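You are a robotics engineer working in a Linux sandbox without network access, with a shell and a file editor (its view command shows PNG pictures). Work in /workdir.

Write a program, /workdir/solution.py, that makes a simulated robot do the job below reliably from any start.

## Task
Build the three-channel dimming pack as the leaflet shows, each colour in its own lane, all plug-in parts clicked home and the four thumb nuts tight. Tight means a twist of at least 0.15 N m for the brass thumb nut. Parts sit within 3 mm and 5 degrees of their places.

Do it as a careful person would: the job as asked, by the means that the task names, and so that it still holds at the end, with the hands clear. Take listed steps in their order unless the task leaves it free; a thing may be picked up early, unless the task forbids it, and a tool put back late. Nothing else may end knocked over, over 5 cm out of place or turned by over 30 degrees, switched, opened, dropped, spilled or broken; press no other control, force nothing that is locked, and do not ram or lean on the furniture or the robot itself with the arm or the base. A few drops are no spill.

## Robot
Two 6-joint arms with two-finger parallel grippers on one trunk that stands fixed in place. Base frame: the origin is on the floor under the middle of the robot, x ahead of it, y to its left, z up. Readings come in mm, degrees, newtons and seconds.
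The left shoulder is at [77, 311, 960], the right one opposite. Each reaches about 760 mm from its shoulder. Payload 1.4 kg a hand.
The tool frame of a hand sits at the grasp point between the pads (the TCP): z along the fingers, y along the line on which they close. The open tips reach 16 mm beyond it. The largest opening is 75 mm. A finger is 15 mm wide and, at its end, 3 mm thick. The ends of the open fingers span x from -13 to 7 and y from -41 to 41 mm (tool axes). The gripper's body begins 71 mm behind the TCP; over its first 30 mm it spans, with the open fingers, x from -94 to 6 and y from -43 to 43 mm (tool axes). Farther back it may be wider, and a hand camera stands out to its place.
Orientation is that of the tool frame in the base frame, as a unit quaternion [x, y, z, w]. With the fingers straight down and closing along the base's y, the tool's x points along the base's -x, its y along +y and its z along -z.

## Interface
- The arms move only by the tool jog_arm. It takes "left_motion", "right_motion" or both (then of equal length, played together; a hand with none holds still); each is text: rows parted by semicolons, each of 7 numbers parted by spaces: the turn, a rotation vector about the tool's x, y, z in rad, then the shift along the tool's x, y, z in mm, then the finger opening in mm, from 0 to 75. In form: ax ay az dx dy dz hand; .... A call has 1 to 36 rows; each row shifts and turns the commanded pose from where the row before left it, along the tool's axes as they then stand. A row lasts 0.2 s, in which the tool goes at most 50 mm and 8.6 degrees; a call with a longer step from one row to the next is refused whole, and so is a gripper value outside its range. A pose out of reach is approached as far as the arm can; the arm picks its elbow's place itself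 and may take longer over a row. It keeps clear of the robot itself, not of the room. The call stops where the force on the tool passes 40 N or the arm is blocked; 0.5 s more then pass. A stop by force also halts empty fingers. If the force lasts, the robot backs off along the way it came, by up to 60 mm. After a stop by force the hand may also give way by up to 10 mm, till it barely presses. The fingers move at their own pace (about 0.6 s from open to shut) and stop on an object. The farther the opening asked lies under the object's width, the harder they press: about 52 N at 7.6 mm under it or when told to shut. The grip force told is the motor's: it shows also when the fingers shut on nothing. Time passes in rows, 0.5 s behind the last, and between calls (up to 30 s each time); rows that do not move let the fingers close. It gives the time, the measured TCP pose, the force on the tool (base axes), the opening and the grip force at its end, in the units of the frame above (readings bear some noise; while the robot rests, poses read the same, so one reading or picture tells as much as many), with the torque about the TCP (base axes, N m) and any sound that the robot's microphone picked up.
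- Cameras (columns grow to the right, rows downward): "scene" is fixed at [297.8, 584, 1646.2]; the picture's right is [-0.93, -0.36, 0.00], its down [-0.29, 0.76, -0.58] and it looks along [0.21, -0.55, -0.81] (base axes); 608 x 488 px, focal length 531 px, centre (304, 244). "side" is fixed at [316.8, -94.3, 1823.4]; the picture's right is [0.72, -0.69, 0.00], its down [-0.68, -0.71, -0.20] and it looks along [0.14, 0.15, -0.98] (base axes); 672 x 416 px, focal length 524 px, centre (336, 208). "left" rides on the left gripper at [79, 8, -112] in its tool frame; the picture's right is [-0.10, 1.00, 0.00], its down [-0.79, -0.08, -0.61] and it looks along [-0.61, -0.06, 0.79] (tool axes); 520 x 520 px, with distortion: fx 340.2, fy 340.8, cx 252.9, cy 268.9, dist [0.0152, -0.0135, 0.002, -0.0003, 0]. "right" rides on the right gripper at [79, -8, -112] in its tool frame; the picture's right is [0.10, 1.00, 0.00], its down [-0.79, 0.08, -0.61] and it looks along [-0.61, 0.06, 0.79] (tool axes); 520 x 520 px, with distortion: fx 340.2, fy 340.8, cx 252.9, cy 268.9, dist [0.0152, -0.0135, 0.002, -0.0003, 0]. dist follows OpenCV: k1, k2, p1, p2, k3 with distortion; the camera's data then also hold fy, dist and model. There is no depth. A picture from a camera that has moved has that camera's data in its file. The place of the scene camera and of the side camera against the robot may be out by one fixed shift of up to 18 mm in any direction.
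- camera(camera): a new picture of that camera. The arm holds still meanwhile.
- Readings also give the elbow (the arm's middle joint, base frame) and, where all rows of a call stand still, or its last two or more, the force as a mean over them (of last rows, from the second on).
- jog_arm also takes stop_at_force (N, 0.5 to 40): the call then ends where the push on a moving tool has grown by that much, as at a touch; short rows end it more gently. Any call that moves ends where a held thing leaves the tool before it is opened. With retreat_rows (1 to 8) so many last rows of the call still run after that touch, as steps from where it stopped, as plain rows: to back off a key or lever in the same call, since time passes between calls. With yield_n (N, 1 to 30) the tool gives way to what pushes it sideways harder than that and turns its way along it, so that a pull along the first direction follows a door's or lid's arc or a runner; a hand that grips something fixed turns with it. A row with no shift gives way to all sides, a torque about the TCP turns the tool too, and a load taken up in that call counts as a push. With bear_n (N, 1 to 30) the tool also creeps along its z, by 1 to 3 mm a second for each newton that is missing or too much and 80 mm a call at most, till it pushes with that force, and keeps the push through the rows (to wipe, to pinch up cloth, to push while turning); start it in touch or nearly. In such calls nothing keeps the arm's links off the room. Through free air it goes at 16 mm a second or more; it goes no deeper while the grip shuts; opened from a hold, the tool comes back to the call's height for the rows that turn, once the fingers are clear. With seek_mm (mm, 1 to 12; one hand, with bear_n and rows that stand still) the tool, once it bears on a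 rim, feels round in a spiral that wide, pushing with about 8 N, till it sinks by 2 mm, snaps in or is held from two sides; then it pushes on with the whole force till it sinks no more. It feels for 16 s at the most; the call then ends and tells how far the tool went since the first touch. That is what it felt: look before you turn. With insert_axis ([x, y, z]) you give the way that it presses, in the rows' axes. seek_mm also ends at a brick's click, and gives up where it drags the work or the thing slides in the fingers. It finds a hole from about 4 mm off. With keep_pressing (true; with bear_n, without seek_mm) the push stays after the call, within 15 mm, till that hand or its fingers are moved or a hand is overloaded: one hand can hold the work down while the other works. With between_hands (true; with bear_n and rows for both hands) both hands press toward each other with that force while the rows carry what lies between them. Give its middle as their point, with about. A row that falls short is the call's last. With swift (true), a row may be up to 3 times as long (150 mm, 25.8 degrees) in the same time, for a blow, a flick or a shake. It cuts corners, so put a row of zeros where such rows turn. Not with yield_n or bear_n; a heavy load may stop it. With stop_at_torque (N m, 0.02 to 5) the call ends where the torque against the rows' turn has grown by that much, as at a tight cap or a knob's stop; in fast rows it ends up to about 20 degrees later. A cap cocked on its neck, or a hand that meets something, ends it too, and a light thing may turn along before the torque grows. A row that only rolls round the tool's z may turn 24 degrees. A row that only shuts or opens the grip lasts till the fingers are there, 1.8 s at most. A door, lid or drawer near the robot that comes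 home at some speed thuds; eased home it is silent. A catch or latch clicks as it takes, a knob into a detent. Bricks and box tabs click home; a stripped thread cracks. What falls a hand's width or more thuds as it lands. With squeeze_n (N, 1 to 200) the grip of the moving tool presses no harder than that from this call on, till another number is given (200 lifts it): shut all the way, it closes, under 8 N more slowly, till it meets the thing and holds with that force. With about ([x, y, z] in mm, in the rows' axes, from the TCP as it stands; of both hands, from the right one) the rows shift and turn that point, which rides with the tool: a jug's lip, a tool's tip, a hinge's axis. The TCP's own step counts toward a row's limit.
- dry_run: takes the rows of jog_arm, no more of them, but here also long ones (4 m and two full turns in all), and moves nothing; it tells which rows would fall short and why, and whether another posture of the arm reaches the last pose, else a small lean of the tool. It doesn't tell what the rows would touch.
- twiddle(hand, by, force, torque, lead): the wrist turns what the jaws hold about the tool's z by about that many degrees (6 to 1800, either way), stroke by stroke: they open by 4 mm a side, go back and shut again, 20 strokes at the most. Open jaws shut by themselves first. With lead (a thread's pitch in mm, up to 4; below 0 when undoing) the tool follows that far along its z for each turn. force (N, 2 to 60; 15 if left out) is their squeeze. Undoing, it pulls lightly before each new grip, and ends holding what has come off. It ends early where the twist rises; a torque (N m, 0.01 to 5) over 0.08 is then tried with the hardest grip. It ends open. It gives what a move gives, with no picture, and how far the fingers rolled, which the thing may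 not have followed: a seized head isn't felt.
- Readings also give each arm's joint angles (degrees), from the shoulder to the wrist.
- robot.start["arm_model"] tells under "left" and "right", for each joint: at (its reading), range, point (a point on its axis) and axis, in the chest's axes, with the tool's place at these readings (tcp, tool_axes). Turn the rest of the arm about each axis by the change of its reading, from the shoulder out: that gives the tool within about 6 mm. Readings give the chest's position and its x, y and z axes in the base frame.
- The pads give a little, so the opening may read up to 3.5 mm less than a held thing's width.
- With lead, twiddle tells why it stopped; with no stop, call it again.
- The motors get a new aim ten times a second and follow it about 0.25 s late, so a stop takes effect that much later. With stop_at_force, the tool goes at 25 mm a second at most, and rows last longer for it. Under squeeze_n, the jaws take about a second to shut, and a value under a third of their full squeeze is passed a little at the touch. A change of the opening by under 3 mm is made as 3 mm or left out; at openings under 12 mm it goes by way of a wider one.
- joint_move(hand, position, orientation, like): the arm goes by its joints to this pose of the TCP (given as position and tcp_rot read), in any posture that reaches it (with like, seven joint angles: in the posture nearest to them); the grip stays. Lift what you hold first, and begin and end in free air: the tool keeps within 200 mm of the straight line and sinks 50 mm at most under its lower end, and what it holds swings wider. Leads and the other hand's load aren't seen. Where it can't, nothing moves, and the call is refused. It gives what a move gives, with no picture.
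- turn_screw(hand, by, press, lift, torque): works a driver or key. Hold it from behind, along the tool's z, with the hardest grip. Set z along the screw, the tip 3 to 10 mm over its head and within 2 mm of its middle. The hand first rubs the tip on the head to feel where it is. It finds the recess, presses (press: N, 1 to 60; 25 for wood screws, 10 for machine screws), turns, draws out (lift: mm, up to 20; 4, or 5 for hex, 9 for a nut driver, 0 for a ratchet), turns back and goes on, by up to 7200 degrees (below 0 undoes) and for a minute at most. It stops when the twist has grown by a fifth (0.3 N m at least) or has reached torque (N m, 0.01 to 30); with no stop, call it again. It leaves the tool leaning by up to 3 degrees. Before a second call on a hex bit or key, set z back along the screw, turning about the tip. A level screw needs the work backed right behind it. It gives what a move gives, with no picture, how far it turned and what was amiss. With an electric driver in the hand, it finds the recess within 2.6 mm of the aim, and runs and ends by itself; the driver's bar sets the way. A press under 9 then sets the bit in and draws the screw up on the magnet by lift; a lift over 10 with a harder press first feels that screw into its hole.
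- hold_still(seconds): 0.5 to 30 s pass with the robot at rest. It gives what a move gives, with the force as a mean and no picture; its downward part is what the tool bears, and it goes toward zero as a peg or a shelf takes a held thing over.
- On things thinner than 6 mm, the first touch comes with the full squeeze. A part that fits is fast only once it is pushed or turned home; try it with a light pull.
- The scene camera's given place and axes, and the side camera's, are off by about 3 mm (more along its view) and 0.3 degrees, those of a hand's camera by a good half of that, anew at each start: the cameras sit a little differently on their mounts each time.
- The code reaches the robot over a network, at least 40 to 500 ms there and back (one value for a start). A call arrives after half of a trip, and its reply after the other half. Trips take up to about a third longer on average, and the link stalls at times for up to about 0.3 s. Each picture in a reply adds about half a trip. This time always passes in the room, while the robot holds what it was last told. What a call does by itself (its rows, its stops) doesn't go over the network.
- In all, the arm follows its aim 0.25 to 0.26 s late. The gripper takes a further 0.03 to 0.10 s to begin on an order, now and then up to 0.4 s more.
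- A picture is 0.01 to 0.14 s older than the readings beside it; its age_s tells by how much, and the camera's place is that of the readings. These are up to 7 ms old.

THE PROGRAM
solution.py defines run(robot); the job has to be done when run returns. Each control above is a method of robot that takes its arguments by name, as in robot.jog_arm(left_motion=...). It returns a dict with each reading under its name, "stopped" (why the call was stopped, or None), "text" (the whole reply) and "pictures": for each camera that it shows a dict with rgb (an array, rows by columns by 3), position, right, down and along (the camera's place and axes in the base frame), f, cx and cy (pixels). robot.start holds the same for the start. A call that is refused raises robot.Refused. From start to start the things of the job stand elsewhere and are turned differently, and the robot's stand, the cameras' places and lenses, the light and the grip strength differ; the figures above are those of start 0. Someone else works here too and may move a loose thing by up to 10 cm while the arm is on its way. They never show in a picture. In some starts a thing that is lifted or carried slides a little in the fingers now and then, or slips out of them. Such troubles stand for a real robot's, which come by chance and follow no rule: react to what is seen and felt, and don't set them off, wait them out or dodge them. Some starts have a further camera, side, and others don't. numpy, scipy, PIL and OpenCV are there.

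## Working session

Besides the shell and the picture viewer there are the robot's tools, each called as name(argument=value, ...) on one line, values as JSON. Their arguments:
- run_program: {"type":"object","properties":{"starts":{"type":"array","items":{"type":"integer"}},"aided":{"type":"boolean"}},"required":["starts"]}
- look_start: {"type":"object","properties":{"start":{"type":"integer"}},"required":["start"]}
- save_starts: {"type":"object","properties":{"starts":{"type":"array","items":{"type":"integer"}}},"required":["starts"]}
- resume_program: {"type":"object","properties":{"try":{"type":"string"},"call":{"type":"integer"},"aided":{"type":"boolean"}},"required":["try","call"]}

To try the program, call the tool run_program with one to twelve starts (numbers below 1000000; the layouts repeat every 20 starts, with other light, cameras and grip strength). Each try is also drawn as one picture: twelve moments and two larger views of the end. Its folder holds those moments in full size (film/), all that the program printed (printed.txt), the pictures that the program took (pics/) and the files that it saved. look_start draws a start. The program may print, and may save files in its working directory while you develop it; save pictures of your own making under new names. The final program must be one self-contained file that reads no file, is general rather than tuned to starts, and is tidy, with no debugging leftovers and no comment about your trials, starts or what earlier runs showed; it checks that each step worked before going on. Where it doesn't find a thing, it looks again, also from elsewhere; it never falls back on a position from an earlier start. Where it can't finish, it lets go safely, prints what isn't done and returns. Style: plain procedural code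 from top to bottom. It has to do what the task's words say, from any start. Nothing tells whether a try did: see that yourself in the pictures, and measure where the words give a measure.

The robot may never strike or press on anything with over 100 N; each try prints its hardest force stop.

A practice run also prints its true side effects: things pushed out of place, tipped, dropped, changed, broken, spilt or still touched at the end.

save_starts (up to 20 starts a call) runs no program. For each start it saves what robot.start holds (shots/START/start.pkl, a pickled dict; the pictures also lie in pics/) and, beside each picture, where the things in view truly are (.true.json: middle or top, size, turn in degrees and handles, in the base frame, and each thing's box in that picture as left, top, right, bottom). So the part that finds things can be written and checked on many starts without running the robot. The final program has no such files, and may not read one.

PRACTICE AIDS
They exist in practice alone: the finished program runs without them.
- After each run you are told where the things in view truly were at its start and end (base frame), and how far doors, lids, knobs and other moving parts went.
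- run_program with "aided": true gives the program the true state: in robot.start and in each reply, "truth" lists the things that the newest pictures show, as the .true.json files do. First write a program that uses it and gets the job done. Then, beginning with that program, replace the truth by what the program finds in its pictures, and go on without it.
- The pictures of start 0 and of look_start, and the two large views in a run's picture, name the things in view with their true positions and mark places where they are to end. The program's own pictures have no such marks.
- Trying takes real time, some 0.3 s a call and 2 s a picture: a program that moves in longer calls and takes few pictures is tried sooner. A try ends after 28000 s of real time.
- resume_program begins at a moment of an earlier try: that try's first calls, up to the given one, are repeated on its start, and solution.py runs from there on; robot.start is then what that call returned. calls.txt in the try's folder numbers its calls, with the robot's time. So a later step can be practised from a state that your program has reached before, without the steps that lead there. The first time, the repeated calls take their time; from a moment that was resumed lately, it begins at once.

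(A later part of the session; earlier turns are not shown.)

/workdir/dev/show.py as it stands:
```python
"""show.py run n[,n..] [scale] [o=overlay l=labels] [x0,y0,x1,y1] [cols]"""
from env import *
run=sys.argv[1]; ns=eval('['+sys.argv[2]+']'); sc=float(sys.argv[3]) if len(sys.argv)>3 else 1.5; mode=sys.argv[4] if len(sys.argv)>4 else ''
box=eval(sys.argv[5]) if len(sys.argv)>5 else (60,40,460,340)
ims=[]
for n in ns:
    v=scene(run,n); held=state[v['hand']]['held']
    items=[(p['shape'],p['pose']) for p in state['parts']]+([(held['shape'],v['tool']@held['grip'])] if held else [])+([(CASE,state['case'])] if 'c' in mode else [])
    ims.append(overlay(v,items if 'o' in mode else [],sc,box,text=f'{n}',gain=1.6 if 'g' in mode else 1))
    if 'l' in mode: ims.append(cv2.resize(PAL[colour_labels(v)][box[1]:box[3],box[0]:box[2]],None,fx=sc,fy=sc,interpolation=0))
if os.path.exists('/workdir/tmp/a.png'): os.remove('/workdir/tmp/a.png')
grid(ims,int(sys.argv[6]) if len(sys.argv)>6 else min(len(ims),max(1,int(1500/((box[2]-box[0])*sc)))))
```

```bash
cd /workdir; cat src/80_plug.py src/84_plate.py src/86_nuts.py
```

```text
# ---------------------------------------------------------------------------------------------------- plugging in

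MOUTHS = dict(outlet=6.8, fuse=6.8, dimmer=6.8, lens=POST, knob=15.)
ASIDE = 4.2


def snapped():
    return 'snap' in state['sounds'] or 'click' in state['sounds']


def rock(hand, point, force):
    """Bears down lightly and twists to and fro, so that a part finds its way past the chamfers."""
    joints, start = read_joints(hand), state[hand]['aim']
    push = deflection(hand, -UP, point)
    twist = np.linalg.solve(arm_jacobian(hand, joints, point), np.r_[0, 0, 0, 0, 0, DEG])
    loads = [(.3, 0), (.6, 0), (1, 1.5), (1, 3), (1, 0), (1, -3), (1, -1.5), (1, 2), (1, -1), (1, 0), (.5, 0)]
    play(hand, [start + share * force * push + angle * twist for share, angle in loads])


def press(hand, point, force):
    """Pushes straight down at a point and eases off again. Tells whether something has snapped home."""
    arm, push = state[hand], deflection(hand, -UP, point)
    rest = read_joints(hand) + arm['droop']
    full = rest + force * push
    play(hand, np.vstack([paced(hand, [arm['aim'], full], .6), full, paced(hand, [full, rest + 2 * push], .8)]))
    #D log('    press %.0f'%force,'J2 %.1f'%(force*push[1]/DEG),state['sounds'].strip())
    return snapped()


def press_home(hand, point, again):
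    """Presses harder and harder, as far as the arm can keep it up; when it is done again, briefly beyond that."""
    most = min(38., 11.3 * DEG / abs(deflection(hand, -UP, point)[1]))
    return any(press(hand, point, share * most) for share in ((1, 1.2, 1.4) if again else (.6, .8, 1)))


def relax(hand):
    """Takes the load off the arm, so that it stays where it is when the fingers open."""
    play(hand, paced(hand, [state[hand]['aim'], read_joints(hand) + state[hand]['droop']], .4))


def gauge_grip(hand, excess):
    """Corrects the held part's depth in the picture, which one view hardly tells, when it seems too high by so much."""
    part, tool = state[hand]['held'], tool_pose(hand)
    shift = along_sight(tool @ camera_mount(hand), tool @ part['grip'], -np.clip(excess, -7, 7))
    part['grip'] = inverse(tool) @ frame(shift) @ tool @ part['grip']
    return shift


def grip_higher(hand):
    """Takes a seated part a little higher up, in case the fingers come to rest before it is home."""
    part = state[hand]['held']
    relax(hand)
    pose, higher = tool_pose(hand) @ part['grip'], raised(tool_pose(hand), 2.5)
    set_gap(hand, part['gap'] + 7)
    settle(hand, higher, .4)
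    set_gap(hand, 0.)
    part['grip'] = inverse(tool_pose(hand)) @ pose
    #D log('  HIGHER',step_between(higher,tool_pose(hand))/U6)


def touch_mouth(hand, seat, seen, bias):
    """Sets the held part on the mouth of its seat, a little aside, to feel how deep it lies in the grip."""
    part = state[hand]['held']
    mouth = MOUTHS[part['kind']]
    sides = raised(seen, mouth) @ inverse(part['grip']) @ frame([[0, -ASIDE, 0], [0, ASIDE, 0]])
    side = sides[clearance(height_map(obstacles(), 4), sides, hand_points(part['gap'])).argmax()]
    come_down(hand, raised(side, 3.5), bias, 11.)
    off = sight_seat(hand, seat)[1]
    #D log('  TOUCH',part['kind'],off/U6,'excess %.1f'%(off[2]-mouth),'tool over aim %.1f'%(tool_pose(hand)[2,3]-side[2,3]))
    if abs(off[:3] @ side[:3, 1]) > 2.3:
        gauge_grip(hand, off[2] - mouth)


def plug_in(plan):
    """Lowers the held part into its seat, feeling round for it if need be, and presses it until it snaps home."""
    hand, seat = plan['hand'], inverse(state['case']) @ plan['seat']
    part = state[hand]['held']
    mouth, presses = MOUTHS[part['kind']], 0
    seen, bias = line_up(hand, seat, mouth + 3.5)
    state['sounds'] = ''
    touch_mouth(hand, seat, seen, bias)
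    for attempt, aim in enumerate([np.zeros(3)] * 3 + [*circle(1.2, 0, count=7)[[0, 3, 6, 2, 5, 1, 4]]]):
        if snapped() or presses == 2:
            break
        goal = frame(aim) @ raised(seen, mouth + 3.5) @ inverse(part['grip'])
        if not state[hand]['anchored']:
            travel(hand, raised(goal, RUN_UP))
        come_down(hand, goal, bias, 9.)
        rock(hand, seen[:3, 3], 5.)
        if not snapped():
            seen, off = sight_seat(hand, seat)
            #D log('  LANDED',part['kind'],off/U6,'aim',aim[:2],'tips %.1f'%(carry(inverse(part['grip']),hand_points(part['gap']))[:,2].min()+KINDS[part['kind']]['size'][2]/2))
            if off[2] > mouth + .7:
                off[:3] += gauge_grip(hand, off[2] - mouth)
            if off[2] < mouth - 1.2 or part['kind'] in SOCKETS and attempt % 4 == 3:
                if not press_home(hand, seen[:3, 3], presses > 0) and not presses and off[2] < mouth - 1.2:
                    grip_higher(hand)
                presses += 1
            bias[:2] -= .6 * np.clip(off[:2] - aim[:2], -3, 3)
    if not snapped():
        raise Trouble(f'the {part["kind"]} did not go home')
    #D log('  HOME',part['kind'],step_between(seen,look(hand)['tool']@part['grip'])/U6)
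    relax(hand)
    part['fitted'] = True
    let_go(hand, state['case'] @ seat, 7)


# ---------------------------------------------------------------------------------------------------- the face plate

HANDLE_SPAN, HANDLE_BAR = 68., 25.


def plate_grasp(plate, *poses):
    """The best grasp across both handles that works with the plate at each of the poses."""
    tilts = np.arange(-20, 46, 3) * DEG
    grasps = frame([4, 0, HANDLE_BAR - 2], tool_turn(0., tilts)) @ frame(-PINCH)
    maps = [height_map(obstacles([plate]) + [(PLATE['solids'], pose)], 1) for pose in poses]
    scores = {hand: sum(ease(hand, pose @ grasps, 75., tops) for pose, tops in zip(poses, maps)) for hand in HANDS}
    hand = max(HANDS, key=lambda hand: scores[hand].max())
    if scores[hand].max() < NO / 2:
        raise Trouble('the plate is out of reach')
    return dict(hand=hand, turned=np.eye(4), grasp=grasps[scores[hand].argmax()], width=HANDLE_SPAN)


def stir(hand, point, off, radius):
    """Bears down lightly and circles, with a twist to and fro, so that pegs that are a step off find their holes."""
    joints, arm = read_joints(hand), state[hand]
    rest = joints + arm['droop'] + deflection(hand, -3 * UP, point)
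    phase = np.arange(1, 33) * 2 * math.pi / 9
    swell = radius * np.sin(np.arange(1, 33) * math.pi / 32) ** .7
    circling = np.column_stack([np.cos(phase), np.sin(phase), np.zeros((32, 3)), np.sin(phase * 1.62) * .3 * DEG])
    steps = swell[:, None] * circling - off * [1, 1, 0, .7, .7, .7]
    rows = rest + np.linalg.solve(arm_jacobian(hand, joints, point), steps.T).T
    play(hand, np.vstack([(arm['aim'] + rows[0]) / 2, rows]))


def fit_plate():
    """Lowers the plate over the dimmers' shafts and the studs."""
    if not parts_of('plate'):
        search()
    if not parts_of('plate'):
        raise Trouble('the plate was not found')
    plate = parts_of('plate')[0]
    plan = plate_grasp(plate, plate['pose'], state['case'] @ PLATE_SEAT)
    hand = plan['hand']
    take_turn(hand)
    travel(hand, raised(state['case'] @ PLATE_SEAT @ plan['grasp'], 25.), 75.)
    see_case(look(hand))
    pick(plate, plan)
    seen, bias = line_up(hand, PLATE_SEAT, 24.)
    come_down(hand, raised(seen, 24.) @ inverse(plate['grip']), bias, 20.)
    for radius in (3, 3, 5, 5, 7, 7, 9, 9, 11):
        off = step_between(seen, tool_pose(hand) @ plate['grip'])
        #D log('  PLATE',off/U6,reading(hand,'wrist_force')); look(hand)
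        if off[2] < 2.5:
            break
        stir(hand, seen[:3, 3], off, radius)
    else:
        raise Trouble('the plate did not go down')
    press(hand, seen[:3, 3], 8.)
    relax(hand)
    #D log('  PLATE END',step_between(seen, tool_pose(hand) @ plate['grip'])/U6)
    plate['fitted'] = True
    let_go(hand, state['case'] @ PLATE_SEAT, 9)
    see_case(look(hand))


# ---------------------------------------------------------------------------------------------------- the thumb nuts

THREAD, FREE_TURNS, MOST_TURNS, PINCH_OVER_NUT, NUT_OPENING = 6.1, 5.8, 13., 3., 36.
YAW_STEP, STROKE_STEPS, SHORT_STEPS = 5 * DEG, 30, 12
RUNNING, TIGHT = .14, .35


def turned_round(pose, point, angles):
    """The pose, turned about the vertical through a point."""
    return frame(point, about(2, angles)) @ frame(-point) @ pose


def longest_stroke(hand, pose, point):
    """Tool poses through the best clockwise stroke that the arm can make by turning a pose round a point."""
    poses = turned_round(pose, point, -np.arange(72 + STROKE_STEPS) * YAW_STEP)
    able = np.minimum(joint_slack(hand, poses), joint_slack(hand, raised(poses, APPROACH))) > 4
    crooks = np.minimum(arm_joints(hand, poses)[:, 2], 0)
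    runs = [(j - i + 4 * crooks[i:j].min(), i, j) for i in range(72) for j in range(i + 7, i + STROKE_STEPS + 2) if able[i:j].all()]
    _, first, last = max(runs, default=(0, 0, 0))
    return poses[first:last]


def nut_stroke(hand, point):
    """The stroke round a nut on its stud. Far from the shoulder a leaning tool gets farther round."""
    grasps = frame(point + PINCH_OVER_NUT * UP, tool_turn(0., np.array([0, 7, 14, 21]) * DEG)) @ frame(-PINCH)
    return max((longest_stroke(hand, grasp, point) for grasp in grasps), key=len)


def swing(hand, poses, gap, load=0., **options):
    """Sets the fingers, then takes the tool briskly through poses, bearing down by a load."""
    joints = readings_for(hand, poses)
    drag = FRICTION * np.clip(np.gradient(joints, axis=0) / (.1 * DEG), -1, 1)
    aims = joints + state[hand]['droop'] + drag + deflection(hand, -load * UP, poses[0, :3, 3])
    rows = np.vstack([state[hand]['aim'], paced(hand, np.vstack([state[hand]['aim'], aims]), 1.7)])
    return play(hand, rows, [gap] * len(rows), swift=True, **options)


def holds(hand):
    """Pulls lightly at what the fingers grip, and tells whether it stays down."""
    start = tool_pose(hand)
    aim = readings_for(hand, raised(start, 11.)) + state[hand]['droop']
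    play(hand, [*paced(hand, [state[hand]['aim'], aim], .3), aim])
    risen = (tool_pose(hand) - start)[2, 3]
    #D log('  PULL',step_between(start,tool_pose(hand))/U6,reading(hand,'wrist_force'),reading(hand,'finger_gap'))
    relax(hand)
    return risen < 2.8


def start_nut(plan):
    """Sets the held nut on its stud and gives it its first turn."""
    hand = plan['hand']
    nut = state[hand]['held']
    stroke = longest_stroke(hand, plan['seat'] @ inverse(nut['grip']), plan['seat'][:3, 3])
    if not len(stroke):
        raise Trouble('the nut cannot be turned with this grip')
    seat, angles = inverse(state['case']) @ stroke[0] @ nut['grip'], -np.arange(len(stroke)) * YAW_STEP
    seen, bias = line_up(hand, seat, THREAD + 4.5)
    for aim in [np.zeros(3)] * 4 + [*circle(1.3, 0, count=7)[[0, 3, 6, 2, 5, 1, 4]]]:
        goal = frame(aim) @ raised(seen, THREAD + 4.5) @ inverse(nut['grip'])
        if not state[hand]['anchored']:
            travel(hand, raised(goal, RUN_UP))
        come_down(hand, goal, bias, 10.)
        rock(hand, seen[:3, 3], 3.)
        seen, off = sight_seat(hand, seat)
        #D log('  NUT LANDED',off/U6,'stroke',len(stroke),'aim',aim[:2])
        off[:3] += gauge_grip(hand, off[2] - THREAD - .3)
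        bias[:2] -= .6 * np.clip(off[:2] - aim[:2], -3, 3)
        #D log('    gauged',off[:3])
        if np.linalg.norm(off[:2]) > 1.6 + np.linalg.norm(aim):
            continue
        poses = turned_round(tool_pose(hand), (tool_pose(hand) @ nut['grip'])[:3, 3], angles)
        swing(hand, poses, 0., 3.)
        if holds(hand):
            del state[hand]['held'], nut['grip']
            nut.update(pose=state['case'] @ seat, fitted=True, hand=hand, turns=-angles[-1] / (2 * math.pi))
            state['parts'].append(nut)
            return set_gap(hand, NUT_OPENING)
        swing(hand, raised(poses[::-1], 12.), 0.)
    raise Trouble('the nut could not be set on its stud')


def tighten(hand, point):
    """Twists a nut with the full grip, little by little. Tells whether it has become tight.

    The torque read includes about 0.1 N m of the wrist's own friction, and is noisy.
    """
    arm, torques = state[hand], [0., 0.]
    set_gap(hand, 0., squeeze_n=FULL_GRIP)
    while len(torques) < 20 and np.mean(torques[-3:]) < TIGHT:
        ahead = readings_for(hand, turned_round(tool_pose(hand), point, -1.5 * DEG))
        drag = FRICTION * np.sign(ahead - read_joints(hand))
        aim = ahead + arm['droop'] + drag + deflection(hand, -3 * UP, point, -1400 * TIGHT * UP)
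        play(hand, [(arm['aim'] + aim) / 2, aim, aim])
        #D log('    twist',reading(hand,'torque'),'J6 %.1f'%(read_joints(hand)[5]/DEG))
        torques.append(reading(hand, 'torque')[2])
        if torques[-1] < RUNNING:
            return False
    relax(hand)
    return np.mean(torques[-3:]) >= TIGHT


def run_down(nut, seat):
    """Turns a started nut down stroke by stroke, and then tight.

    Long strokes with a light grip do the free turns. Near the seat each stroke is short and follows a try to tighten.
    """
    hand, seen, bias = nut['hand'], state['case'] @ seat, np.zeros(3)
    stroke = frame(-seen[:3, 3]) @ nut_stroke(hand, seen[:3, 3])
    steps = len(stroke) - 1
    if steps < 1:
        raise Trouble('the nut is out of reach')
    for count in itertools.takewhile(lambda _: nut['turns'] < MOST_TURNS, itertools.count()):
        poses = frame(seen[:3, 3] + max(THREAD - 3 - nut['turns'], 0) * UP) @ stroke
        if not state[hand]['anchored'] or np.linalg.norm(tool_pose(hand)[:3, 3] - poses[0, :3, 3]) > 15:
            take_turn(hand)
            travel(hand, poses[steps], NUT_OPENING)
        if not swing(hand, frame(bias) @ poses[steps::-1], NUT_OPENING):
            raise Trouble('the hand could not turn round the nut')
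        bias = np.clip(bias + .5 * step_between(tool_pose(hand), poses[0])[:3], -5, 5)
        if count % 3 == 0:
            seen = see_case(look(hand)) @ seat
            #D v=look(hand); q=refit(v,nut,raised(seen,max(THREAD-nut['turns'],0)),spread((.7,.7,2),1)); log('  nut turns %.2f'%nut['turns'],q is not None and step_between(seen,q)[:3])
        left = round((FREE_TURNS - nut['turns']) * 2 * math.pi / YAW_STEP)
        if left < 6 and tighten(hand, seen[:3, 3]):
            nut['tight'] = True
            set_gap(hand, NUT_OPENING)
            return rise(hand)
        steps = min(max(left, SHORT_STEPS), len(stroke) - 1)
        if not swing(hand, poses[:steps + 1], 0., 2., squeeze_n=LIGHT_GRIP):
            set_gap(hand, NUT_OPENING)
            nut['turns'] = max(nut['turns'], FREE_TURNS)
        elif reading(hand, 'finger_gap') < KINDS['nut']['size'][0] / 2:
            break
        #D log('    end',step_between(tool_pose(hand),poses[steps])[:3],reading(hand,'torque'),reading(hand,'finger_gap'))
        nut['turns'] += steps * YAW_STEP / (2 * math.pi)
    forget(nut)
    raise Trouble('the nut did not get tight')
```

```bash
cd /workdir; cat src/88_case.py src/90_job.py; cat dev/x6.py dev/x8.py
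```

```text
# ---------------------------------------------------------------------------------------------------- moving the case

WORKING_X, LONGEST_PULL, HOOK_DEPTH, HOOK_ROOM = 410., 140., 15., 6.


def refind_case():
    """Looks for the case where it was last seen, and wherever else a view suggests."""
    last = state['case']
    for hand in sorted(HANDS, key=lambda hand: hand != nearer_hand(last[:3, 3])):
        for angles, distance in (((0, 15), 290), ((45, 25), 340), ((-45, 25), 400)):
            for view in close_views(hand, last[:3, 3], [angles], distance):
                guesses = [guess @ inverse(PLATE_SEAT) for guess in guess_plate(view)] if fitted_at(PLATE_SEAT) else guess_case(view)
                for guess in (last, *guesses):
                    move_case(guess)
                    try:
                        return see_case(view)
                    except Trouble:
                        move_case(last)
    raise Trouble('the case was not found again')


def clear_the_way(distance):
    """Moves aside whatever lies where the case is to be drawn."""
    lane = [([block(distance + 30, 266, -TABLE_DROP, 0, -distance / 2 - 66)], state['case'])]
    state['reserved'] = lane
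    for _ in range(14):
        if len(state['parts']) < state['counted']:
            search()
        tops = height_map(lane, 0)
        in_the_way = [part for part in loose(state['parts']) if part['kind'] != 'plate'
                      and clearance(tops, part['pose'], part['shape']['corners']) < 100]
        if not in_the_way:
            return
        if not any(move_aside(part) for part in sorted(in_the_way, key=lambda part: -part['pose'][2, 3])):
            break
    raise Trouble('the way for the case could not be cleared')


def drag(hand, goal, lift=0.):
    """Takes the tool to a goal in short steps, leaning into the way as hard as the sliding case needs.

    A lifting force takes some of the case's weight off the mat.
    """
    arm, start = state[hand], tool_pose(hand)
    whole = step_between(start, goal)
    length, way = np.linalg.norm(whole[:3]), unit(whole[:3] * [1, 1, 0])
    done, force, stops = 0., 3., 0
    while done < length - 2 and force < 26 and stops < 4:
        wanted = min(done + 16, length + 4)
        ahead = nudged(start, whole * wanted / length)
        aim = readings_for(hand, ahead) + arm['droop'] + deflection(hand, force * way + lift * UP, ahead[:3, 3])
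        ran = play(hand, paced(hand, [arm['aim'], aim], .3))
        done, before = step_between(start, tool_pose(hand))[:3] @ way, done
        force += .12 * (wanted - done) + (done - before < 2) if ran else -1
        stops += not ran
        #D log('    drag %.0f of %.0f F %.1f'%(done,length,force),step_between(ahead,tool_pose(hand))/U6)
    relax(hand)


def draw_case_near():
    """Hooks the open fingers behind the near wall and draws the case to where the arms can press firmly."""
    drawn = -carry(inverse(state['station']), [state['case'][:3, 3]])[0, 0]
    distance = min(state['case'][0, 3] - WORKING_X, LONGEST_PULL - drawn)
    if distance < 15:
        return
    clear_the_way(distance)
    refind_case()
    tilts = np.arange(0, 41, 3) * DEG
    hooks = frame([[HOOK_ROOM - 63.3 + HOOK_DEPTH * math.tan(tilt), 0, RIM - HOOK_DEPTH] for tilt in tilts], tool_turn(0., tilts))
    hooks = hooks @ frame([-FINGER_EDGE, 0, -FINGER[0, 0]])
    start, end = state['case'], state['case'] @ frame([-distance, 0, 0])
    scores = {hand: ease(hand, start @ hooks, 75., height_map(obstacles(), 1)) + ease(hand, end @ hooks, 75., None) for hand in HANDS}
    hand = max(HANDS, key=lambda hand: scores[hand].max())
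    if scores[hand].max() < NO / 2:
        raise Trouble('the case is out of reach')
    hook = hooks[scores[hand].argmax()]
    #D log('hook',hand,tiltyaw(start@hook),distance)
    take_turn(hand)
    travel(hand, raised(start @ hook, APPROACH), 75.)
    creep(hand, start @ hook, 1.2)
    drag(hand, end @ frame([-HOOK_ROOM, 0, 0]) @ hook)
    move_case(tool_pose(hand) @ inverse(hook) @ frame([HOOK_ROOM, 0, 0]))
    follow(hand, straight(hand, tool_pose(hand), state['case'] @ hook), .3)
    rise(hand)
    state['reserved'] = []
    refind_case()
    #D log('DRAWN',step_between(end,state['case'])/U6)
    if np.linalg.norm(step_between(end, state['case'])[:3]) > 20:
        raise Trouble('the case did not follow')


def put_case_back():
    """Takes the finished pack by its handles and slides it to where the case stood."""
    if np.linalg.norm(step_between(state['case'], state['station'])[:3]) < 30:
        return
    refind_case()
    plan = plate_grasp(fitted_at(PLATE_SEAT), state['case'] @ PLATE_SEAT, state['station'] @ PLATE_SEAT)
    hand, grasp = plan['hand'], PLATE_SEAT @ plan['grasp']
    take_turn(hand)
    travel(hand, raised(state['case'] @ grasp, APPROACH), 75.)
    creep(hand, raised(see_case(look(hand)) @ grasp, APPROACH), 1.5)
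    creep(hand, state['case'] @ grasp, 1.)
    if abs(set_gap(hand, 0.) - HANDLE_SPAN) > 4:
        raise Trouble('the fingers missed the handles')
    drag(hand, state['station'] @ grasp, 9.)
    move_case(tool_pose(hand) @ inverse(grasp))
    set_gap(hand, 75.)
    rise(hand)
    refind_case()
    #D log('BACK',step_between(state['station'],state['case'])/U6)
    if np.linalg.norm(step_between(state['case'], state['station'])[:3]) > 30:
        raise Trouble('the pack did not follow')


# ---------------------------------------------------------------------------------------------------- the job

TIME_LIMIT = 10000.


def move_aside(part):
    """Moves a part to a free place. Tells whether anything has changed."""
    known = part.get('examined')
    part = look_closely(part)
    plan = part and plan_aside(part)
    #D log('aside',plan and (plan['hand'],plan['width'],'%.1f'%plan['score'],tiltyaw(part['pose']@plan['turned']@plan['grasp']),tiltyaw(plan['release']@plan['grasp']),carry(inverse(state['station']),[plan['rest'][:3,3]])[0]))
    if plan:
        pick(part, plan)
        set_down(plan)
    return bool(plan) or not known


def neighbours(part, within):
    """Loose parts that lie close to a part, the nearest first."""
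    distances = [(np.linalg.norm((other['pose'] - part['pose'])[:2, 3]), k) for k, other in enumerate(state['parts'])
                 if other is not part and other['kind'] != 'plate' and not other.get('fitted')]
    return [state['parts'][k] for distance, k in sorted(distances) if distance < within]


def covering(part):
    return [other for other in neighbours(part, 26) if other['pose'][2, 3] > part['pose'][2, 3] + 8]


def fetch(name, colour, seat):
    """Takes up a part in a grip with which it can be fitted, after regrasps if need be. Gives the plan for that."""
    for _ in range(9):
        if not loose(parts_of(name, colour)) or len(state['parts']) < state['counted']:
            search()
        goal = state['case'] @ seat
        choices = sorted(loose(parts_of(name, colour)), key=lambda part: (
            part.get('blocked', 0), bool(covering(part)), not part.get('staged'), np.linalg.norm((part['pose'] - goal)[:3, 3])))
        if not choices:
            raise Trouble(f'no {colour} {name} was found')
        part = look_closely(choices[0])
        if not part or part['kind'] != name or any(move_aside(other) for other in covering(part)):
            continue
        plan = plan_move(part, goal)
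        #D log('plan',brief(part),plan and (plan['hand'],float(plan['width']),'%.1f'%plan['score'],tiltyaw(part['pose']@plan['turned']@plan['grasp']),tiltyaw(plan.get('seat',plan.get('release'))@plan['grasp']),'seat' in plan))
        if not plan:
            part['blocked'] = part.get('blocked', 0) + 1
            if not any(move_aside(other) for other in [part, *neighbours(part, 75)][::-1 if part['blocked'] > 1 else 1]):
                part['examined'] = False
                break
            continue
        pick(part, plan)
        if 'seat' in plan:
            return plan
        set_down(plan)
    raise Trouble(f'no {colour} {name} could be taken up')


def fit_part(name, colour, seat):
    if name == 'plate' and not fitted_at(seat):
        fit_plate()
    elif not fitted_at(seat):
        (start_nut if name == 'nut' else plug_in)(fetch(name, colour, seat))
    if name == 'nut' and not fitted_at(seat).get('tight'):
        run_down(fitted_at(seat), seat)


def leaflet():
    """The parts in the leaflet's order, each with its colour and its seat on the case."""
    lanes, top = list(zip(LANES, LANE_COLOURS)), RIM + 3
    modules = [(name, colour if name == 'dimmer' else KINDS[name]['colours'][0], frame([x, y, KINDS[name]['size'][2] / 2]))
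               for name, (x, *_) in SOCKETS.items() for y, colour in lanes]
    nuts = [('nut', 'yellow', frame([x, y, top + 8.5])) for x, y in STUDS]
    lenses = [('lens', colour, frame([SOCKETS['fuse'][0], y, top + 4])) for y, colour in lanes]
    knobs = [('knob', colour, frame([SOCKETS['dimmer'][0], y, top + 10])) for y, colour in lanes]
    return [*modules, ('plate', 'black', PLATE_SEAT), *nuts, *lenses, *knobs]


def free_hands():
    """Puts down what a hand still holds, opens the fingers and lifts the hands clear."""
    for hand in HANDS:
        part = state[hand].get('held')
        if part and abs(reading(hand, 'finger_gap') - part['gap']) < 3:
            set_down(plan_putting_away(hand))
        state[hand].pop('held', None)
        set_gap(hand, reading(hand, 'finger_gap') + OPENING, squeeze_n=FULL_GRIP)
        rise(hand)


def withdraw():
    free_hands()
    for hand in HANDS:
        park(hand)


def persist(step, *arguments):
    """Carries out a step and tells whether it worked. After trouble it frees the hands and tries again."""
    for state['setbacks'] in range(7 if step is withdraw or state['reply']['clock'] < TIME_LIMIT else 0):
        try:
            if state['setbacks']:
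                free_hands()
            if state['setbacks'] and state['counted'] and step is not withdraw:
                refind_case()
            step(*arguments)
            return True
        except (Trouble, state['robot'].Refused) as trouble:
            print(f'Setback: {trouble}')
            #D log('TROUBLE',trouble); checkpoint('trouble')
    return False


def run(robot):
    begin(robot)
    steps = leaflet()
    if persist(locate_case) and all(persist(calibrate, hand) for hand in HANDS) and persist(search):
        persist(draw_case_near)
        while steps and persist(fit_part, *steps[0]):
            steps.pop(0)
        if not steps and not persist(put_case_back):
            print('Not done: sliding the pack back to where the case stood')
    if not persist(withdraw):
        print('Not done: moving the hands clear')
    print('Not done: ' + ', '.join(f'{colour} {name}' for name, colour, _ in steps) if steps else 'The pack is built.')
import resource
TIME_LIMIT = 4200.
_persist=persist
def persist(step,*a):
    c=DBG['calls']; ok=_persist(step,*a)
    if DBG['calls']>c: checkpoint(('DONE ' if ok else 'FAILED ')+step.__name__+' '+' '.join(x for x in a if isinstance(x,str))+' rss %d cpu %.0f'%(resource.getrusage(resource.RUSAGE_SELF).ru_maxrss/1024,time.process_time()))
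    if step is calibrate: log('case',state['numbers'][42:],'tips',len(state[a[0]]['tips']),np.array(state[a[0]]['terms'][12:15]),'sightings',len(state[a[0]]['sightings']))
    return ok
def run(robot):
    robot=Counting(robot); steps=leaflet()
    try:
        if not resume(robot):
            DBG['tag']='cal'; begin(robot)
            if not (persist(locate_case) and all(persist(calibrate, hand) for hand in HANDS)): return
        else:
            free_hands()
        DBG['tag']='work'
        if not state['counted']: persist(search)
        if not any(p.get('fitted') for p in state['parts']): persist(draw_case_near)
        while steps and persist(fit_part, *steps[0]): steps.pop(0)
        if not steps: persist(put_case_back)
        log('ALL DONE' if not steps else 'NOT DONE %d'%len(steps))
    except Exception: log('CRASH',traceback.format_exc()); checkpoint('crash'); return
    persist(withdraw)
_tighten=tighten
def tighten(hand,point):
    global TIGHT
    ok=_tighten(hand,point)
    if ok and START%3==0 and sum(p.get('tight',0) for p in state['parts'])==3:
        TIGHT=.55; log('STRIP TEST',_tighten(hand,point)); TIGHT=.35
    return ok
```

```bash
cd /workdir; grep -v "refit\|creep\|found\|twist\|  end \|stops so far" runs/039_start101/log.txt | awk -F'[][ ]' '$2>1130 && $2<1420' | cut -c1-200 | head -120
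```

```text
[1144 c805 v217]     case match 0.79 n 124 [ 0.66  0.38 -0.23  0.05  0.22  0.12]
[1144 c806 v218]   nut turns 4.17 [-0.27  0.76  0.44]
[1168 c813 v219]     case match 0.77 n 125 [ 0.47  0.57 -0.34  0.12  0.3  -0.12]
[1168 c814 v220]   nut turns 5.42 [-0.11  0.7  -0.82]
[1201 c835 v220] CK 835 DONE fit_part nut yellow rss 263 cpu 51
[1202 c836 v220]     anchor left [ 0.11 -0.27  0.21 -0.07 -0.04  0.01]
[1211 c843 v223]   examined yellow nut [-165.7  162.4  -12.8] tilt 0 score 0.78 lead 0.41 marks 1.95 sunk 1.60 3 views
[1211 c843 v223] plan yellow nut [-165.7  162.4  -12.8] tilt 0 score 0.78 lead 0.41 marks 1.95 sunk 1.60 ('right', 24.0, '0.5', 't-4 y-21', 't-4 y96', True)
[1215 c845 v223]     anchor right [-0.03 -0.25  0.33 -0.22  0.02  0.06]
[1231 c858 v224]     shut 22.4 for 24.0 53.0
[1240 c863 v226]     case match 0.78 n 263 [ 1.67 -1.39  1.19  0.04  0.19  0.06]
[1240 c863 v226]     line_up miss [-0.81  0.06  7.67  0.33 -0.18  0.06] off [ 2.32 -1.55  5.04 -1.12 -0.92 -0.11]
[1243 c865 v227]     case match 0.76 n 268 [-0.53  0.31  0.89  0.12  0.52  0.21]
[1243 c865 v227]     line_up miss [ 0.75 -2.11  0.37 -0.13  0.19 -0.29] off [-0.52  1.66 11.01  0.19 -0.32  0.09]
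[1245 c867 v228]     case match 0.78 n 306 [ 0.55 -0.34  0.92  0.04  0.21 -0.11]
[1245 c867 v228]     line_up miss [ 0.7  -1.43  0.24  0.04 -0.07 -0.11] off [-0.71  1.52 10.29  0.04  0.26  0.12]
[1248 c869 v229]     case match 0.75 n 272 [-0.11  0.22  0.71  0.01  0.3   0.08]
[1248 c869 v229]     line_up miss [ 1.13 -1.23  2.2   0.05 -0.34 -0.2 ] off [-1.21  0.97  8.61 -0.29 -0.04  0.12]
[1250 c871 v230]     case match 0.77 n 297 [0.08 0.44 1.43 0.08 0.31 0.05]
[1250 c871 v230]     line_up miss [ 0.1  -0.5  -1.15 -0.13  0.08 -0.17] off [ 0.05 -0.11 11.21  0.41  0.29  0.08]
[1256 c874 v231]     case match 0.77 n 298 [ 2.25 -2.46  1.07  0.04  0.23 -0.45]
[1256 c874 v231]   NUT LANDED [-1.01  0.73  3.87 -0.25 -0.19  0.01] stroke 16 aim [0. 0.]
[1256 c874 v231]     gauged [0.1  0.03 6.4 ]
[1259 c876 v231]   PULL [-0.3  -0.48  0.85 -0.44  0.53 -0.06] [-5.2, -2.7, -2.5] 22.3
[1267 c880 v232]     case match 0.06 n 328 [ 0.69  0.03  0.35  0.02 -0.31  0.85]
[1267 c880 v232]     case match 0.06 n 336 [-1.96 -3.68 -1.19  0.19 -0.04  0.85]
[1267 c880 v232] TROUBLE the case could not be made out
[1267 c880 v232] CK 880 trouble
[1275 c886 v232]     anchor left [ 0.06  0.01 -0.03  0.04  0.07 -0.03]
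[1279 c889 v233]     case match 0.09 n 577 [-0.76  1.92 -1.25  0.1  -0.05 -0.91]
[1279 c889 v233]     case match 0.09 n 577 [-1.19  2.41 -0.13  0.19 -0.01 -0.92]
[1279 c889 v233]     case match 0.84 n 602 [ 0.56 -0.65  0.35  0.04  0.15 -0.11]
[1283 c891 v233]     anchor right [ 0.08  0.21  0.24 -0.41 -0.02 -0.11]
[1290 c895 v234]     case match 0.91 n 227 [-0.61 -0.85  0.12  0.01 -0.42 -0.03]
[1290 c896 v235]   nut turns 0.21 [ 0.08 -0.89  7.37]
[1314 c903 v236]     case match 0.78 n 231 [ 1.25 -1.28  1.05  0.01 -0.43 -0.45]
[1314 c904 v237]   nut turns 1.46 [ 0.48 -0.58  4.51]
[1338 c911 v238]     case match 0.86 n 201 [-1.63  1.5   0.4   0.03 -0.44  0.41]
[1338 c912 v239]   nut turns 2.71 [ 0.27 -0.65  4.14]
[1362 c919 v240]     case match 0.83 n 202 [-0.48 -0.63  0.06 -0.13 -0.23 -0.1 ]
[1362 c920 v241]   nut turns 3.96 [ 0.03 -0.38  2.99]
[1386 c927 v242]     case match 0.87 n 202 [-0.03  0.55  0.38  0.1  -0.34  0.02]
[1386 c928 v243]   nut turns 5.21 [ 0.4  -0.75  1.9 ]
[1406 c937 v244]     case match 0.80 n 220 [ 0.23 -1.48  0.45  0.02 -0.18 -0.2 ]
[1406 c938 v245]   nut turns 5.97 [ 0.34  0.7  -1.59]
```

```bash
cd /workdir; sed -n '872,892p' runs/039_start101/calls.txt | cut -c1-420; cd dev; python3 show.py 039_start101 231,232,233,234 1 o "0,0,520,520" 4
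```

```text
872 1252.8 s jog_arm
873 1255.6 s jog_arm
874 1255.7 s camera
875 1258.0 s jog_arm
876 1259.4 s jog_arm
877 1260.4 s jog_arm
878 1261.4 s jog_arm
879 1266.8 s jog_arm
880 1266.9 s camera
881 1267.9 s jog_arm
882 1268.9 s jog_arm
883 1269.7 s jog_arm
884 1270.9 s jog_arm
885 1274.2 s jog_arm
886 1275.4 s jog_arm
887 1276.2 s joint_move
888 1279.2 s jog_arm
889 1279.3 s camera
890 1282.4 s jog_arm
891 1283.4 s jog_arm
892 1284.2 s joint_move
```

View /workdir/tmp/a.png

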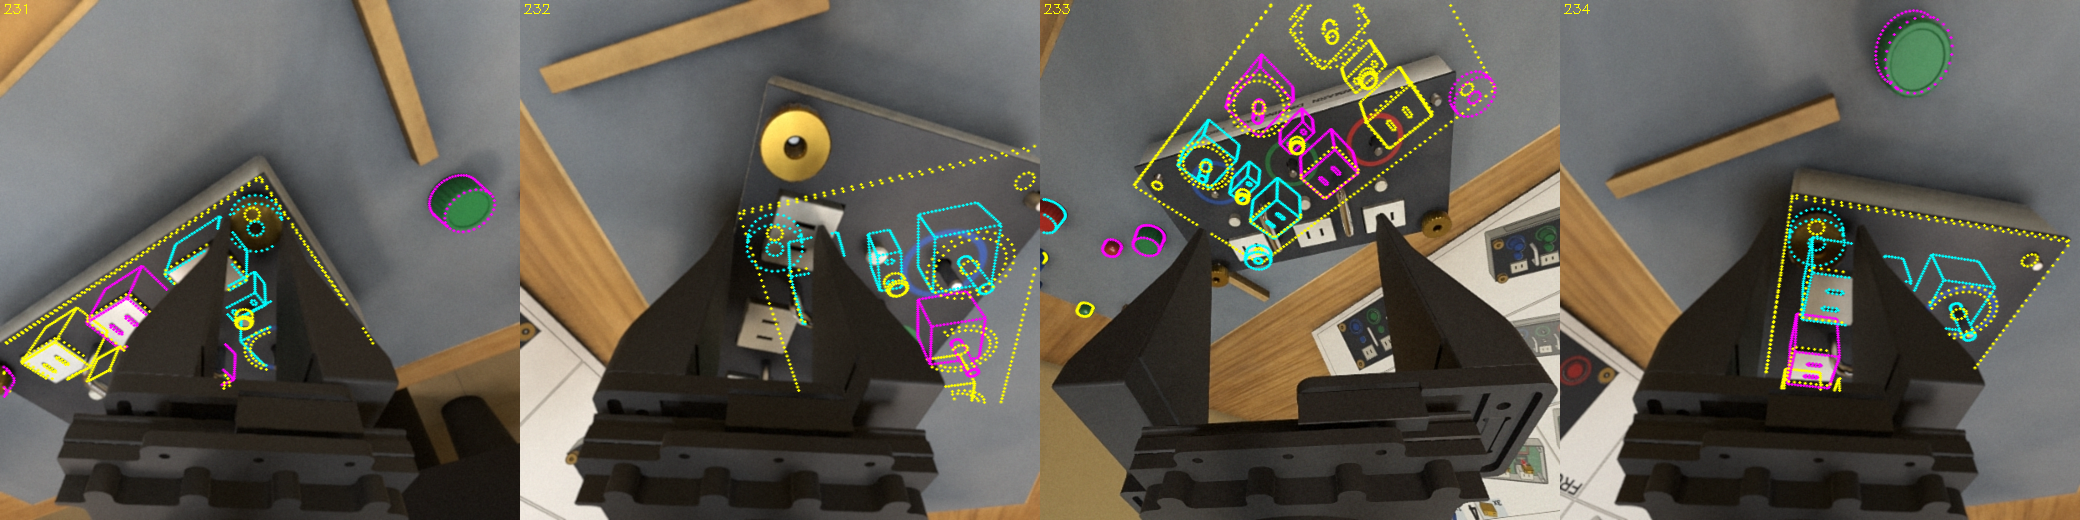

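```bash
cd /workdir; grep -v "creep\|found\|twist\|  end \|stops so far\|case match\|line_up\|anchor" runs/039_start112/log.txt | awk -F'[][ ]' '$2>480 && $2<1500' | cut -c1-220 | head -120
```

```text
[482 c273 v84]     refit outlet [0.53 0.53 0.41 0.41] match 0.97 n 106 col 1.00 [ 0.01  0.02  0.06 -0.05 -0.12 -0.04]
[499 c284 v87]   examined white outlet [-120.1  236.1    7.1] tilt 0 score 1.04 lead 0.16 marks 0.98 sunk -1.10 3 views
[499 c284 v87] plan white outlet [-120.1  236.1    7.1] tilt 0 score 1.04 lead 0.16 marks 0.98 sunk -1.10 ('right', 34.0, '1.8', 't4 y-40', 't4 y-1', True)
[509 c289 v88]     refit outlet [0.33 0.33] match 0.96 n 134 col 1.00 [ 3.01  1.85  2.68  0.24 -0.13 -0.27]
[518 c295 v88]     shut 32.9 for 34.0 52.7
[520 c297 v89]     refit outlet [0.46 0.45 0.34 0.34] match 0.97 n 108 col 1.00 [-1.49  1.4   0.43  1.66  1.93  0.03]
[526 c300 v90]     refit outlet [0.39 0.39 0.29 0.29] match 0.97 n 108 col 0.88 [-0.47 -0.04  0.54 -0.04  0.34  0.03]
[529 c302 v91]     refit outlet [0.41 0.41 0.29 0.29] match 0.96 n 108 col 0.88 [-0.43 -0.03  0.54 -0.04  0.05  0.02]
[532 c304 v92]     refit outlet [0.45 0.44 0.32 0.16] match 0.94 n 90 col 0.88 [-0.56 -0.01  0.42  0.03  0.56 -0.01]
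[532 c304 v92]   TOUCH outlet [-0.25  4.15  6.38 -0.07  0.5   0.02] excess -0.4 tool over aim -0.8
[539 c307 v93]     refit outlet [0.47 0.47 0.31 0.37] match 0.95 n 86 col 0.88 [-0.29 -0.02  0.5  -0.01 -0.12  0.01]
[539 c307 v93]   LANDED outlet [-0.12  0.11  3.96 -0.39 -0.41 -0.16] aim [0. 0.] tips 12.5
[539 c308 v93]   !! jog_arm None ['heard: snap']
[542 c308 v93]     press 22 J2 6.8 snap
[542 c309 v94]   HOME outlet [-0.15 -0.16  0.47 -0.61 -0.06 -0.22]
[547 c312 v94] CK 312 DONE fit_part outlet white rss 263 cpu 29
[563 c321 v97]   examined yellow fuse [ 20.6 160.4  -3.8] tilt 89 score 0.83 lead 0.20 marks 0.32 sunk 0.70 3 views
[563 c321 v97] plan yellow fuse [ 20.6 160.4  -3.8] tilt 89 score 0.83 lead 0.20 marks 0.32 sunk 0.70 ('left', 24.0, '0.4', 't1 y68', 't2 y-100', False)
[570 c325 v98]     refit fuse [0.49 0.47] match 0.85 n 99 col 1.00 [-0.76 -0.78 -1.69  0.46  0.27  0.52]
[580 c332 v98]     shut 22.9 for 24.0 53.1
[582 c334 v99]     refit fuse [0.37 0.37 0.26 0.23] match 0.85 n 63 col 1.00 [ 0.8   0.87 -1.14  1.6  -0.68  0.03]
[588 c336 v100]     refit fuse [0.38 0.38 0.26 0.26] match 0.89 n 62 col 1.00 [ 0.09  0.03  0.04  0.05 -0.01  0.01]
[605 c347 v103]   examined yellow fuse [ 12.5 182.7  -3.8] tilt 90 score 0.97 lead 0.29 marks 0.93 sunk 0.61 3 views
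[605 c347 v103] plan yellow fuse [ 12.5 182.7  -3.8] tilt 90 score 0.97 lead 0.29 marks 0.93 sunk 0.61 ('left', 24.0, '0.0', 't-30 y79', 't54 y-100', False)
[612 c351 v104]     refit fuse [0.05 0.05] match 1.00 n 48 col 0.00 [-0.72 -0.77 -4.54 -0.01  0.1   0.14]
[623 c359 v104]     shut 0.0 for 24.0 36.3
[623 c359 v104] TROUBLE the fingers missed the fuse
[623 c359 v104] CK 359 trouble
[733 c423 v129]   examined yellow fuse [  8.9 183.8  -4. ] tilt 90 score 0.96 lead 0.29 marks 0.93 sunk 0.94 3 views
[733 c423 v129] plan yellow fuse [  8.9 183.8  -4. ] tilt 90 score 0.96 lead 0.29 marks 0.93 sunk 0.94 ('left', 24.0, '-0.7', 't-30 y79', 't54 y-120', False)
[740 c427 v130]     refit fuse [0.12 0.12] match 1.00 n 48 col 0.00 [ 0.27 -0.06 -4.83 -0.09  0.03  0.1 ]
[757 c439 v130]     shut 0.0 for 24.0 40.7
[757 c439 v130] TROUBLE the fingers missed the fuse
[757 c439 v130] CK 439 trouble
[866 c503 v155]   examined yellow fuse [  7.5 183.8  -3.6] tilt 90 score 0.93 lead 0.29 marks 0.93 sunk 0.35 3 views
[866 c503 v155] plan yellow fuse [  7.5 183.8  -3.6] tilt 90 score 0.93 lead 0.29 marks 0.93 sunk 0.35 ('left', 24.0, '0.2', 't46 y-100', 't-32 y60', False)
[874 c507 v156]     refit fuse [0.64 0.64] match 0.88 n 69 col 0.75 [ 0.79 -1.14 -2.6  -0.05  0.19 -0.01]
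[882 c512 v156]     shut 23.2 for 24.0 52.5
[884 c514 v157]     refit fuse [0.37 0.37 0.25 0.25] match 0.80 n 52 col 0.50 [-0.09  0.88  0.54  0.93 -0.16  0.02]
[890 c516 v158]     refit fuse [0.5  0.5  0.37 0.37] match 0.93 n 53 col 0.38 [-0.04  0.1  -0.19  0.24 -0.14  0.03]
[917 c532 v161]   examined yellow fuse [-83.7 220.7  -3.5] tilt 90 score 0.90 lead 0.26 marks 0.76 sunk -0.08 3 views
[917 c532 v161] plan yellow fuse [-83.7 220.7  -3.5] tilt 90 score 0.90 lead 0.26 marks 0.76 sunk -0.08 ('left', 24.0, '0.0', 't-30 y56', 't54 y-100', False)
[923 c536 v162]     refit fuse [0.44 0.44] match 1.00 n 48 col 0.00 [-1.85  0.57 -4.15 -0.01  0.02  0.25]
[934 c544 v162]     shut 0.0 for 24.0 40.4
[934 c544 v162] TROUBLE the fingers missed the fuse
[934 c544 v162] CK 544 trouble
[1043 c608 v187]   examined yellow fuse [-85.5 222.3  -3.5] tilt 90 score 0.93 lead 0.29 marks 0.92 sunk -0.10 3 views
[1043 c608 v187] plan yellow fuse [-85.5 222.3  -3.5] tilt 90 score 0.93 lead 0.29 marks 0.92 sunk -0.10 ('left', 24.0, '-1.1', 't-30 y56', 't54 y-100', False)
[1049 c612 v188]     refit fuse [0.38 0.38] match 1.00 n 48 col 0.00 [-1.08  0.41 -4.82 -0.08  0.1   0.04]
[1062 c621 v188]     shut 0.0 for 24.0 37.3
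[1062 c621 v188] TROUBLE the fingers missed the fuse
[1062 c621 v188] CK 621 trouble
[1171 c685 v213]   examined yellow fuse [-83.9 221.9  -3.7] tilt 90 score 0.95 lead 0.29 marks 0.92 sunk 0.40 3 views
[1171 c685 v213] plan yellow fuse [-83.9 221.9  -3.7] tilt 90 score 0.95 lead 0.29 marks 0.92 sunk 0.40 ('left', 24.0, '1.1', 't-30 y56', 't54 y-100', False)
[1177 c689 v214]     refit fuse [0.38 0.38] match 1.00 n 48 col 0.00 [-1.62  0.4  -4.47 -0.02  0.11  0.39]
[1192 c700 v214]     shut 0.0 for 24.0 36.3
[1192 c700 v214] TROUBLE the fingers missed the fuse
[1192 c700 v214] CK 700 trouble
[1301 c764 v239]   examined yellow fuse [-84.1 222.5  -3.6] tilt 90 score 0.97 lead 0.30 marks 0.93 sunk 0.04 3 views
[1301 c764 v239] plan yellow fuse [-84.1 222.5  -3.6] tilt 90 score 0.97 lead 0.30 marks 0.93 sunk 0.04 ('left', 24.0, '-0.8', 't-30 y57', 't54 y-100', False)
[1307 c768 v240]     refit fuse [0.35 0.11] match 1.00 n 48 col 0.00 [-1.34  0.47 -4.45 -0.04  0.13  0.03]
[1320 c777 v240]     shut 22.9 for 24.0 52.9
[1322 c779 v241]     refit fuse [0.52 0.52 0.44 0.44] match 0.96 n 25 col 0.00 [ 0.13 -0.48 -3.07 -1.72  1.14  0.08]
[1328 c781 v242]     refit fuse [-0.7  -0.73 -0.8  -0.8 ] match 0.04 n 26 col 0.00 [-0.01  0.08 -0.55 -0.21  0.05  0.01]
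[1350 c796 v245]   examined yellow fuse [-145.3  237.3    1.5] tilt 0 score 0.93 lead 0.11 marks 0.90 sunk -0.25 3 views
[1350 c796 v245] plan yellow fuse [-145.3  237.3    1.5] tilt 0 score 0.93 lead 0.11 marks 0.90 sunk -0.25 ('left', 12.0, '1.5', 't0 y-9', 't-0 y-91', True)
[1355 c800 v246]     refit fuse [0.59 0.59] match 0.87 n 100 col 1.00 [-0.72 -0.35  0.2  -0.19 -0.44 -0.48]
[1369 c810 v246]     shut 11.2 for 12.0 52.9
[1371 c812 v247]     refit fuse [0.42 0.42 0.31 0.31] match 0.81 n 59 col 1.00 [ 0.55 -0.06 -0.38 -0.14 -0.81 -0.01]
[1378 c815 v248]     refit fuse [0.22 0.22 0.14 0.14] match 0.77 n 59 col 1.00 [-0.2   0.14  0.25  0.27 -0.04 -0.02]
[1381 c817 v249]     refit fuse [0.25 0.26 0.14 0.12] match 0.79 n 59 col 1.00 [-0.03  0.09  0.08  0.12 -0.01 -0.02]
[1384 c819 v250]     refit fuse [0.22 0.22 0.1  0.1 ] match 0.77 n 59 col 1.00 [ 0.01  0.1   0.14  0.07 -0.01 -0.  ]
[1387 c821 v251]     refit fuse [0.32 0.32 0.2  0.18] match 0.81 n 57 col 1.00 [-0.02 -0.    0.06 -0.09  0.03 -0.01]
[1387 c821 v251]   TOUCH fuse [-3.1   1.66  7.47 -0.16  0.02  0.04] excess 0.7 tool over aim 0.5
[1394 c824 v252]     refit fuse [0.34 0.34 0.24 0.24] match 0.82 n 50 col 1.00 [ 0.    0.26  0.13  0.5  -0.01 -0.01]
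[1394 c824 v252]   LANDED fuse [ 0.06  0.06  3.94  0.56  0.   -0.14] aim [0. 0.] tips 14.2
[1394 c825 v252]   !! jog_arm None ['heard: snap']
[1397 c825 v252]     press 19 J2 6.8 snap
[1397 c826 v253]   HOME fuse [-0.59  1.01 -0.21  0.64  0.25 -0.22]
[1402 c829 v253] CK 829 DONE fit_part fuse yellow rss 272 cpu 55
[1414 c837 v256]   examined yellow fuse [ 17.3 248.3   1.2] tilt 0 score 0.70 lead 0.14 marks 0.98 sunk 0.34 3 views
[1414 c837 v256] plan yellow fuse [ 17.3 248.3   1.2] tilt 0 score 0.70 lead 0.14 marks 0.98 sunk 0.34 ('left', 24.0, '2.6', 't-0 y0', 't-0 y60', False)
[1420 c841 v257]     refit fuse [0.39 0.39] match 0.72 n 95 col 0.62 [-0.66 -0.03 -1.42  0.77 -0.36 -0.33]
[1431 c849 v257]     shut 23.2 for 24.0 52.7
[1433 c851 v258]     refit fuse [0.53 0.53 0.41 0.41] match 0.87 n 43 col 0.75 [ 1.22 -0.16  1.17 -0.02 -1.88 -0.03]
[1437 c853 v259]     refit fuse [0.46 0.46 0.34 0.34] match 0.87 n 43 col 0.75 [ 0.   -0.01  0.01 -0.42  0.25 -0.01]
[1467 c870 v264]   examined yellow fuse [ 14.7 156.1   1.2] tilt 0 score 0.88 lead 0.10 marks 0.86 sunk 0.53 5 views
[1467 c870 v264] plan yellow fuse [ 14.7 156.1   1.2] tilt 0 score 0.88 lead 0.10 marks 0.86 sunk 0.53 ('right', 12.0, '0.8', 't-0 y149', 't-0 y89', True)
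[1481 c875 v265]     refit fuse [0.55 0.55] match 0.93 n 100 col 1.00 [1.23 1.63 2.06 0.65 0.28 0.47]
[1490 c881 v265]     shut 11.2 for 12.0 53.1
[1491 c883 v266]     refit fuse [0.38 0.38 0.25 0.25] match 0.83 n 58 col 1.00 [0.18 0.23 1.56 0.54 0.79 0.03]
[1497 c886 v267]     refit fuse [0.32 0.32 0.2  0.2 ] match 0.82 n 58 col 1.00 [-0.07 -0.05  0.01 -0.4  -0.04  0.01]
```

```bash
cd /workdir/dev; python3 show.py 039_start112 104,130,162,240,241,242 3 o "160,130,360,330" 3; cat show.py | head -60
```

```text
"""show.py run n[,n..] [scale] [o=overlay l=labels] [x0,y0,x1,y1] [cols]"""
from env import *
run=sys.argv[1]; ns=eval('['+sys.argv[2]+']'); sc=float(sys.argv[3]) if len(sys.argv)>3 else 1.5; mode=sys.argv[4] if len(sys.argv)>4 else ''
box=eval(sys.argv[5]) if len(sys.argv)>5 else (60,40,460,340)
ims=[]
for n in ns:
    v=scene(run,n); held=state[v['hand']]['held']
    items=[(p['shape'],p['pose']) for p in state['parts']]+([(held['shape'],v['tool']@held['grip'])] if held else [])+([(CASE,state['case'])] if 'c' in mode else [])
    ims.append(overlay(v,items if 'o' in mode else [],sc,box,text=f'{n}',gain=1.6 if 'g' in mode else 1))
    if 'l' in mode: ims.append(cv2.resize(PAL[colour_labels(v)][box[1]:box[3],box[0]:box[2]],None,fx=sc,fy=sc,interpolation=0))
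if os.path.exists('/workdir/tmp/a.png'): os.remove('/workdir/tmp/a.png')
grid(ims,int(sys.argv[6]) if len(sys.argv)>6 else min(len(ims),max(1,int(1500/((box[2]-box[0])*sc)))))
```

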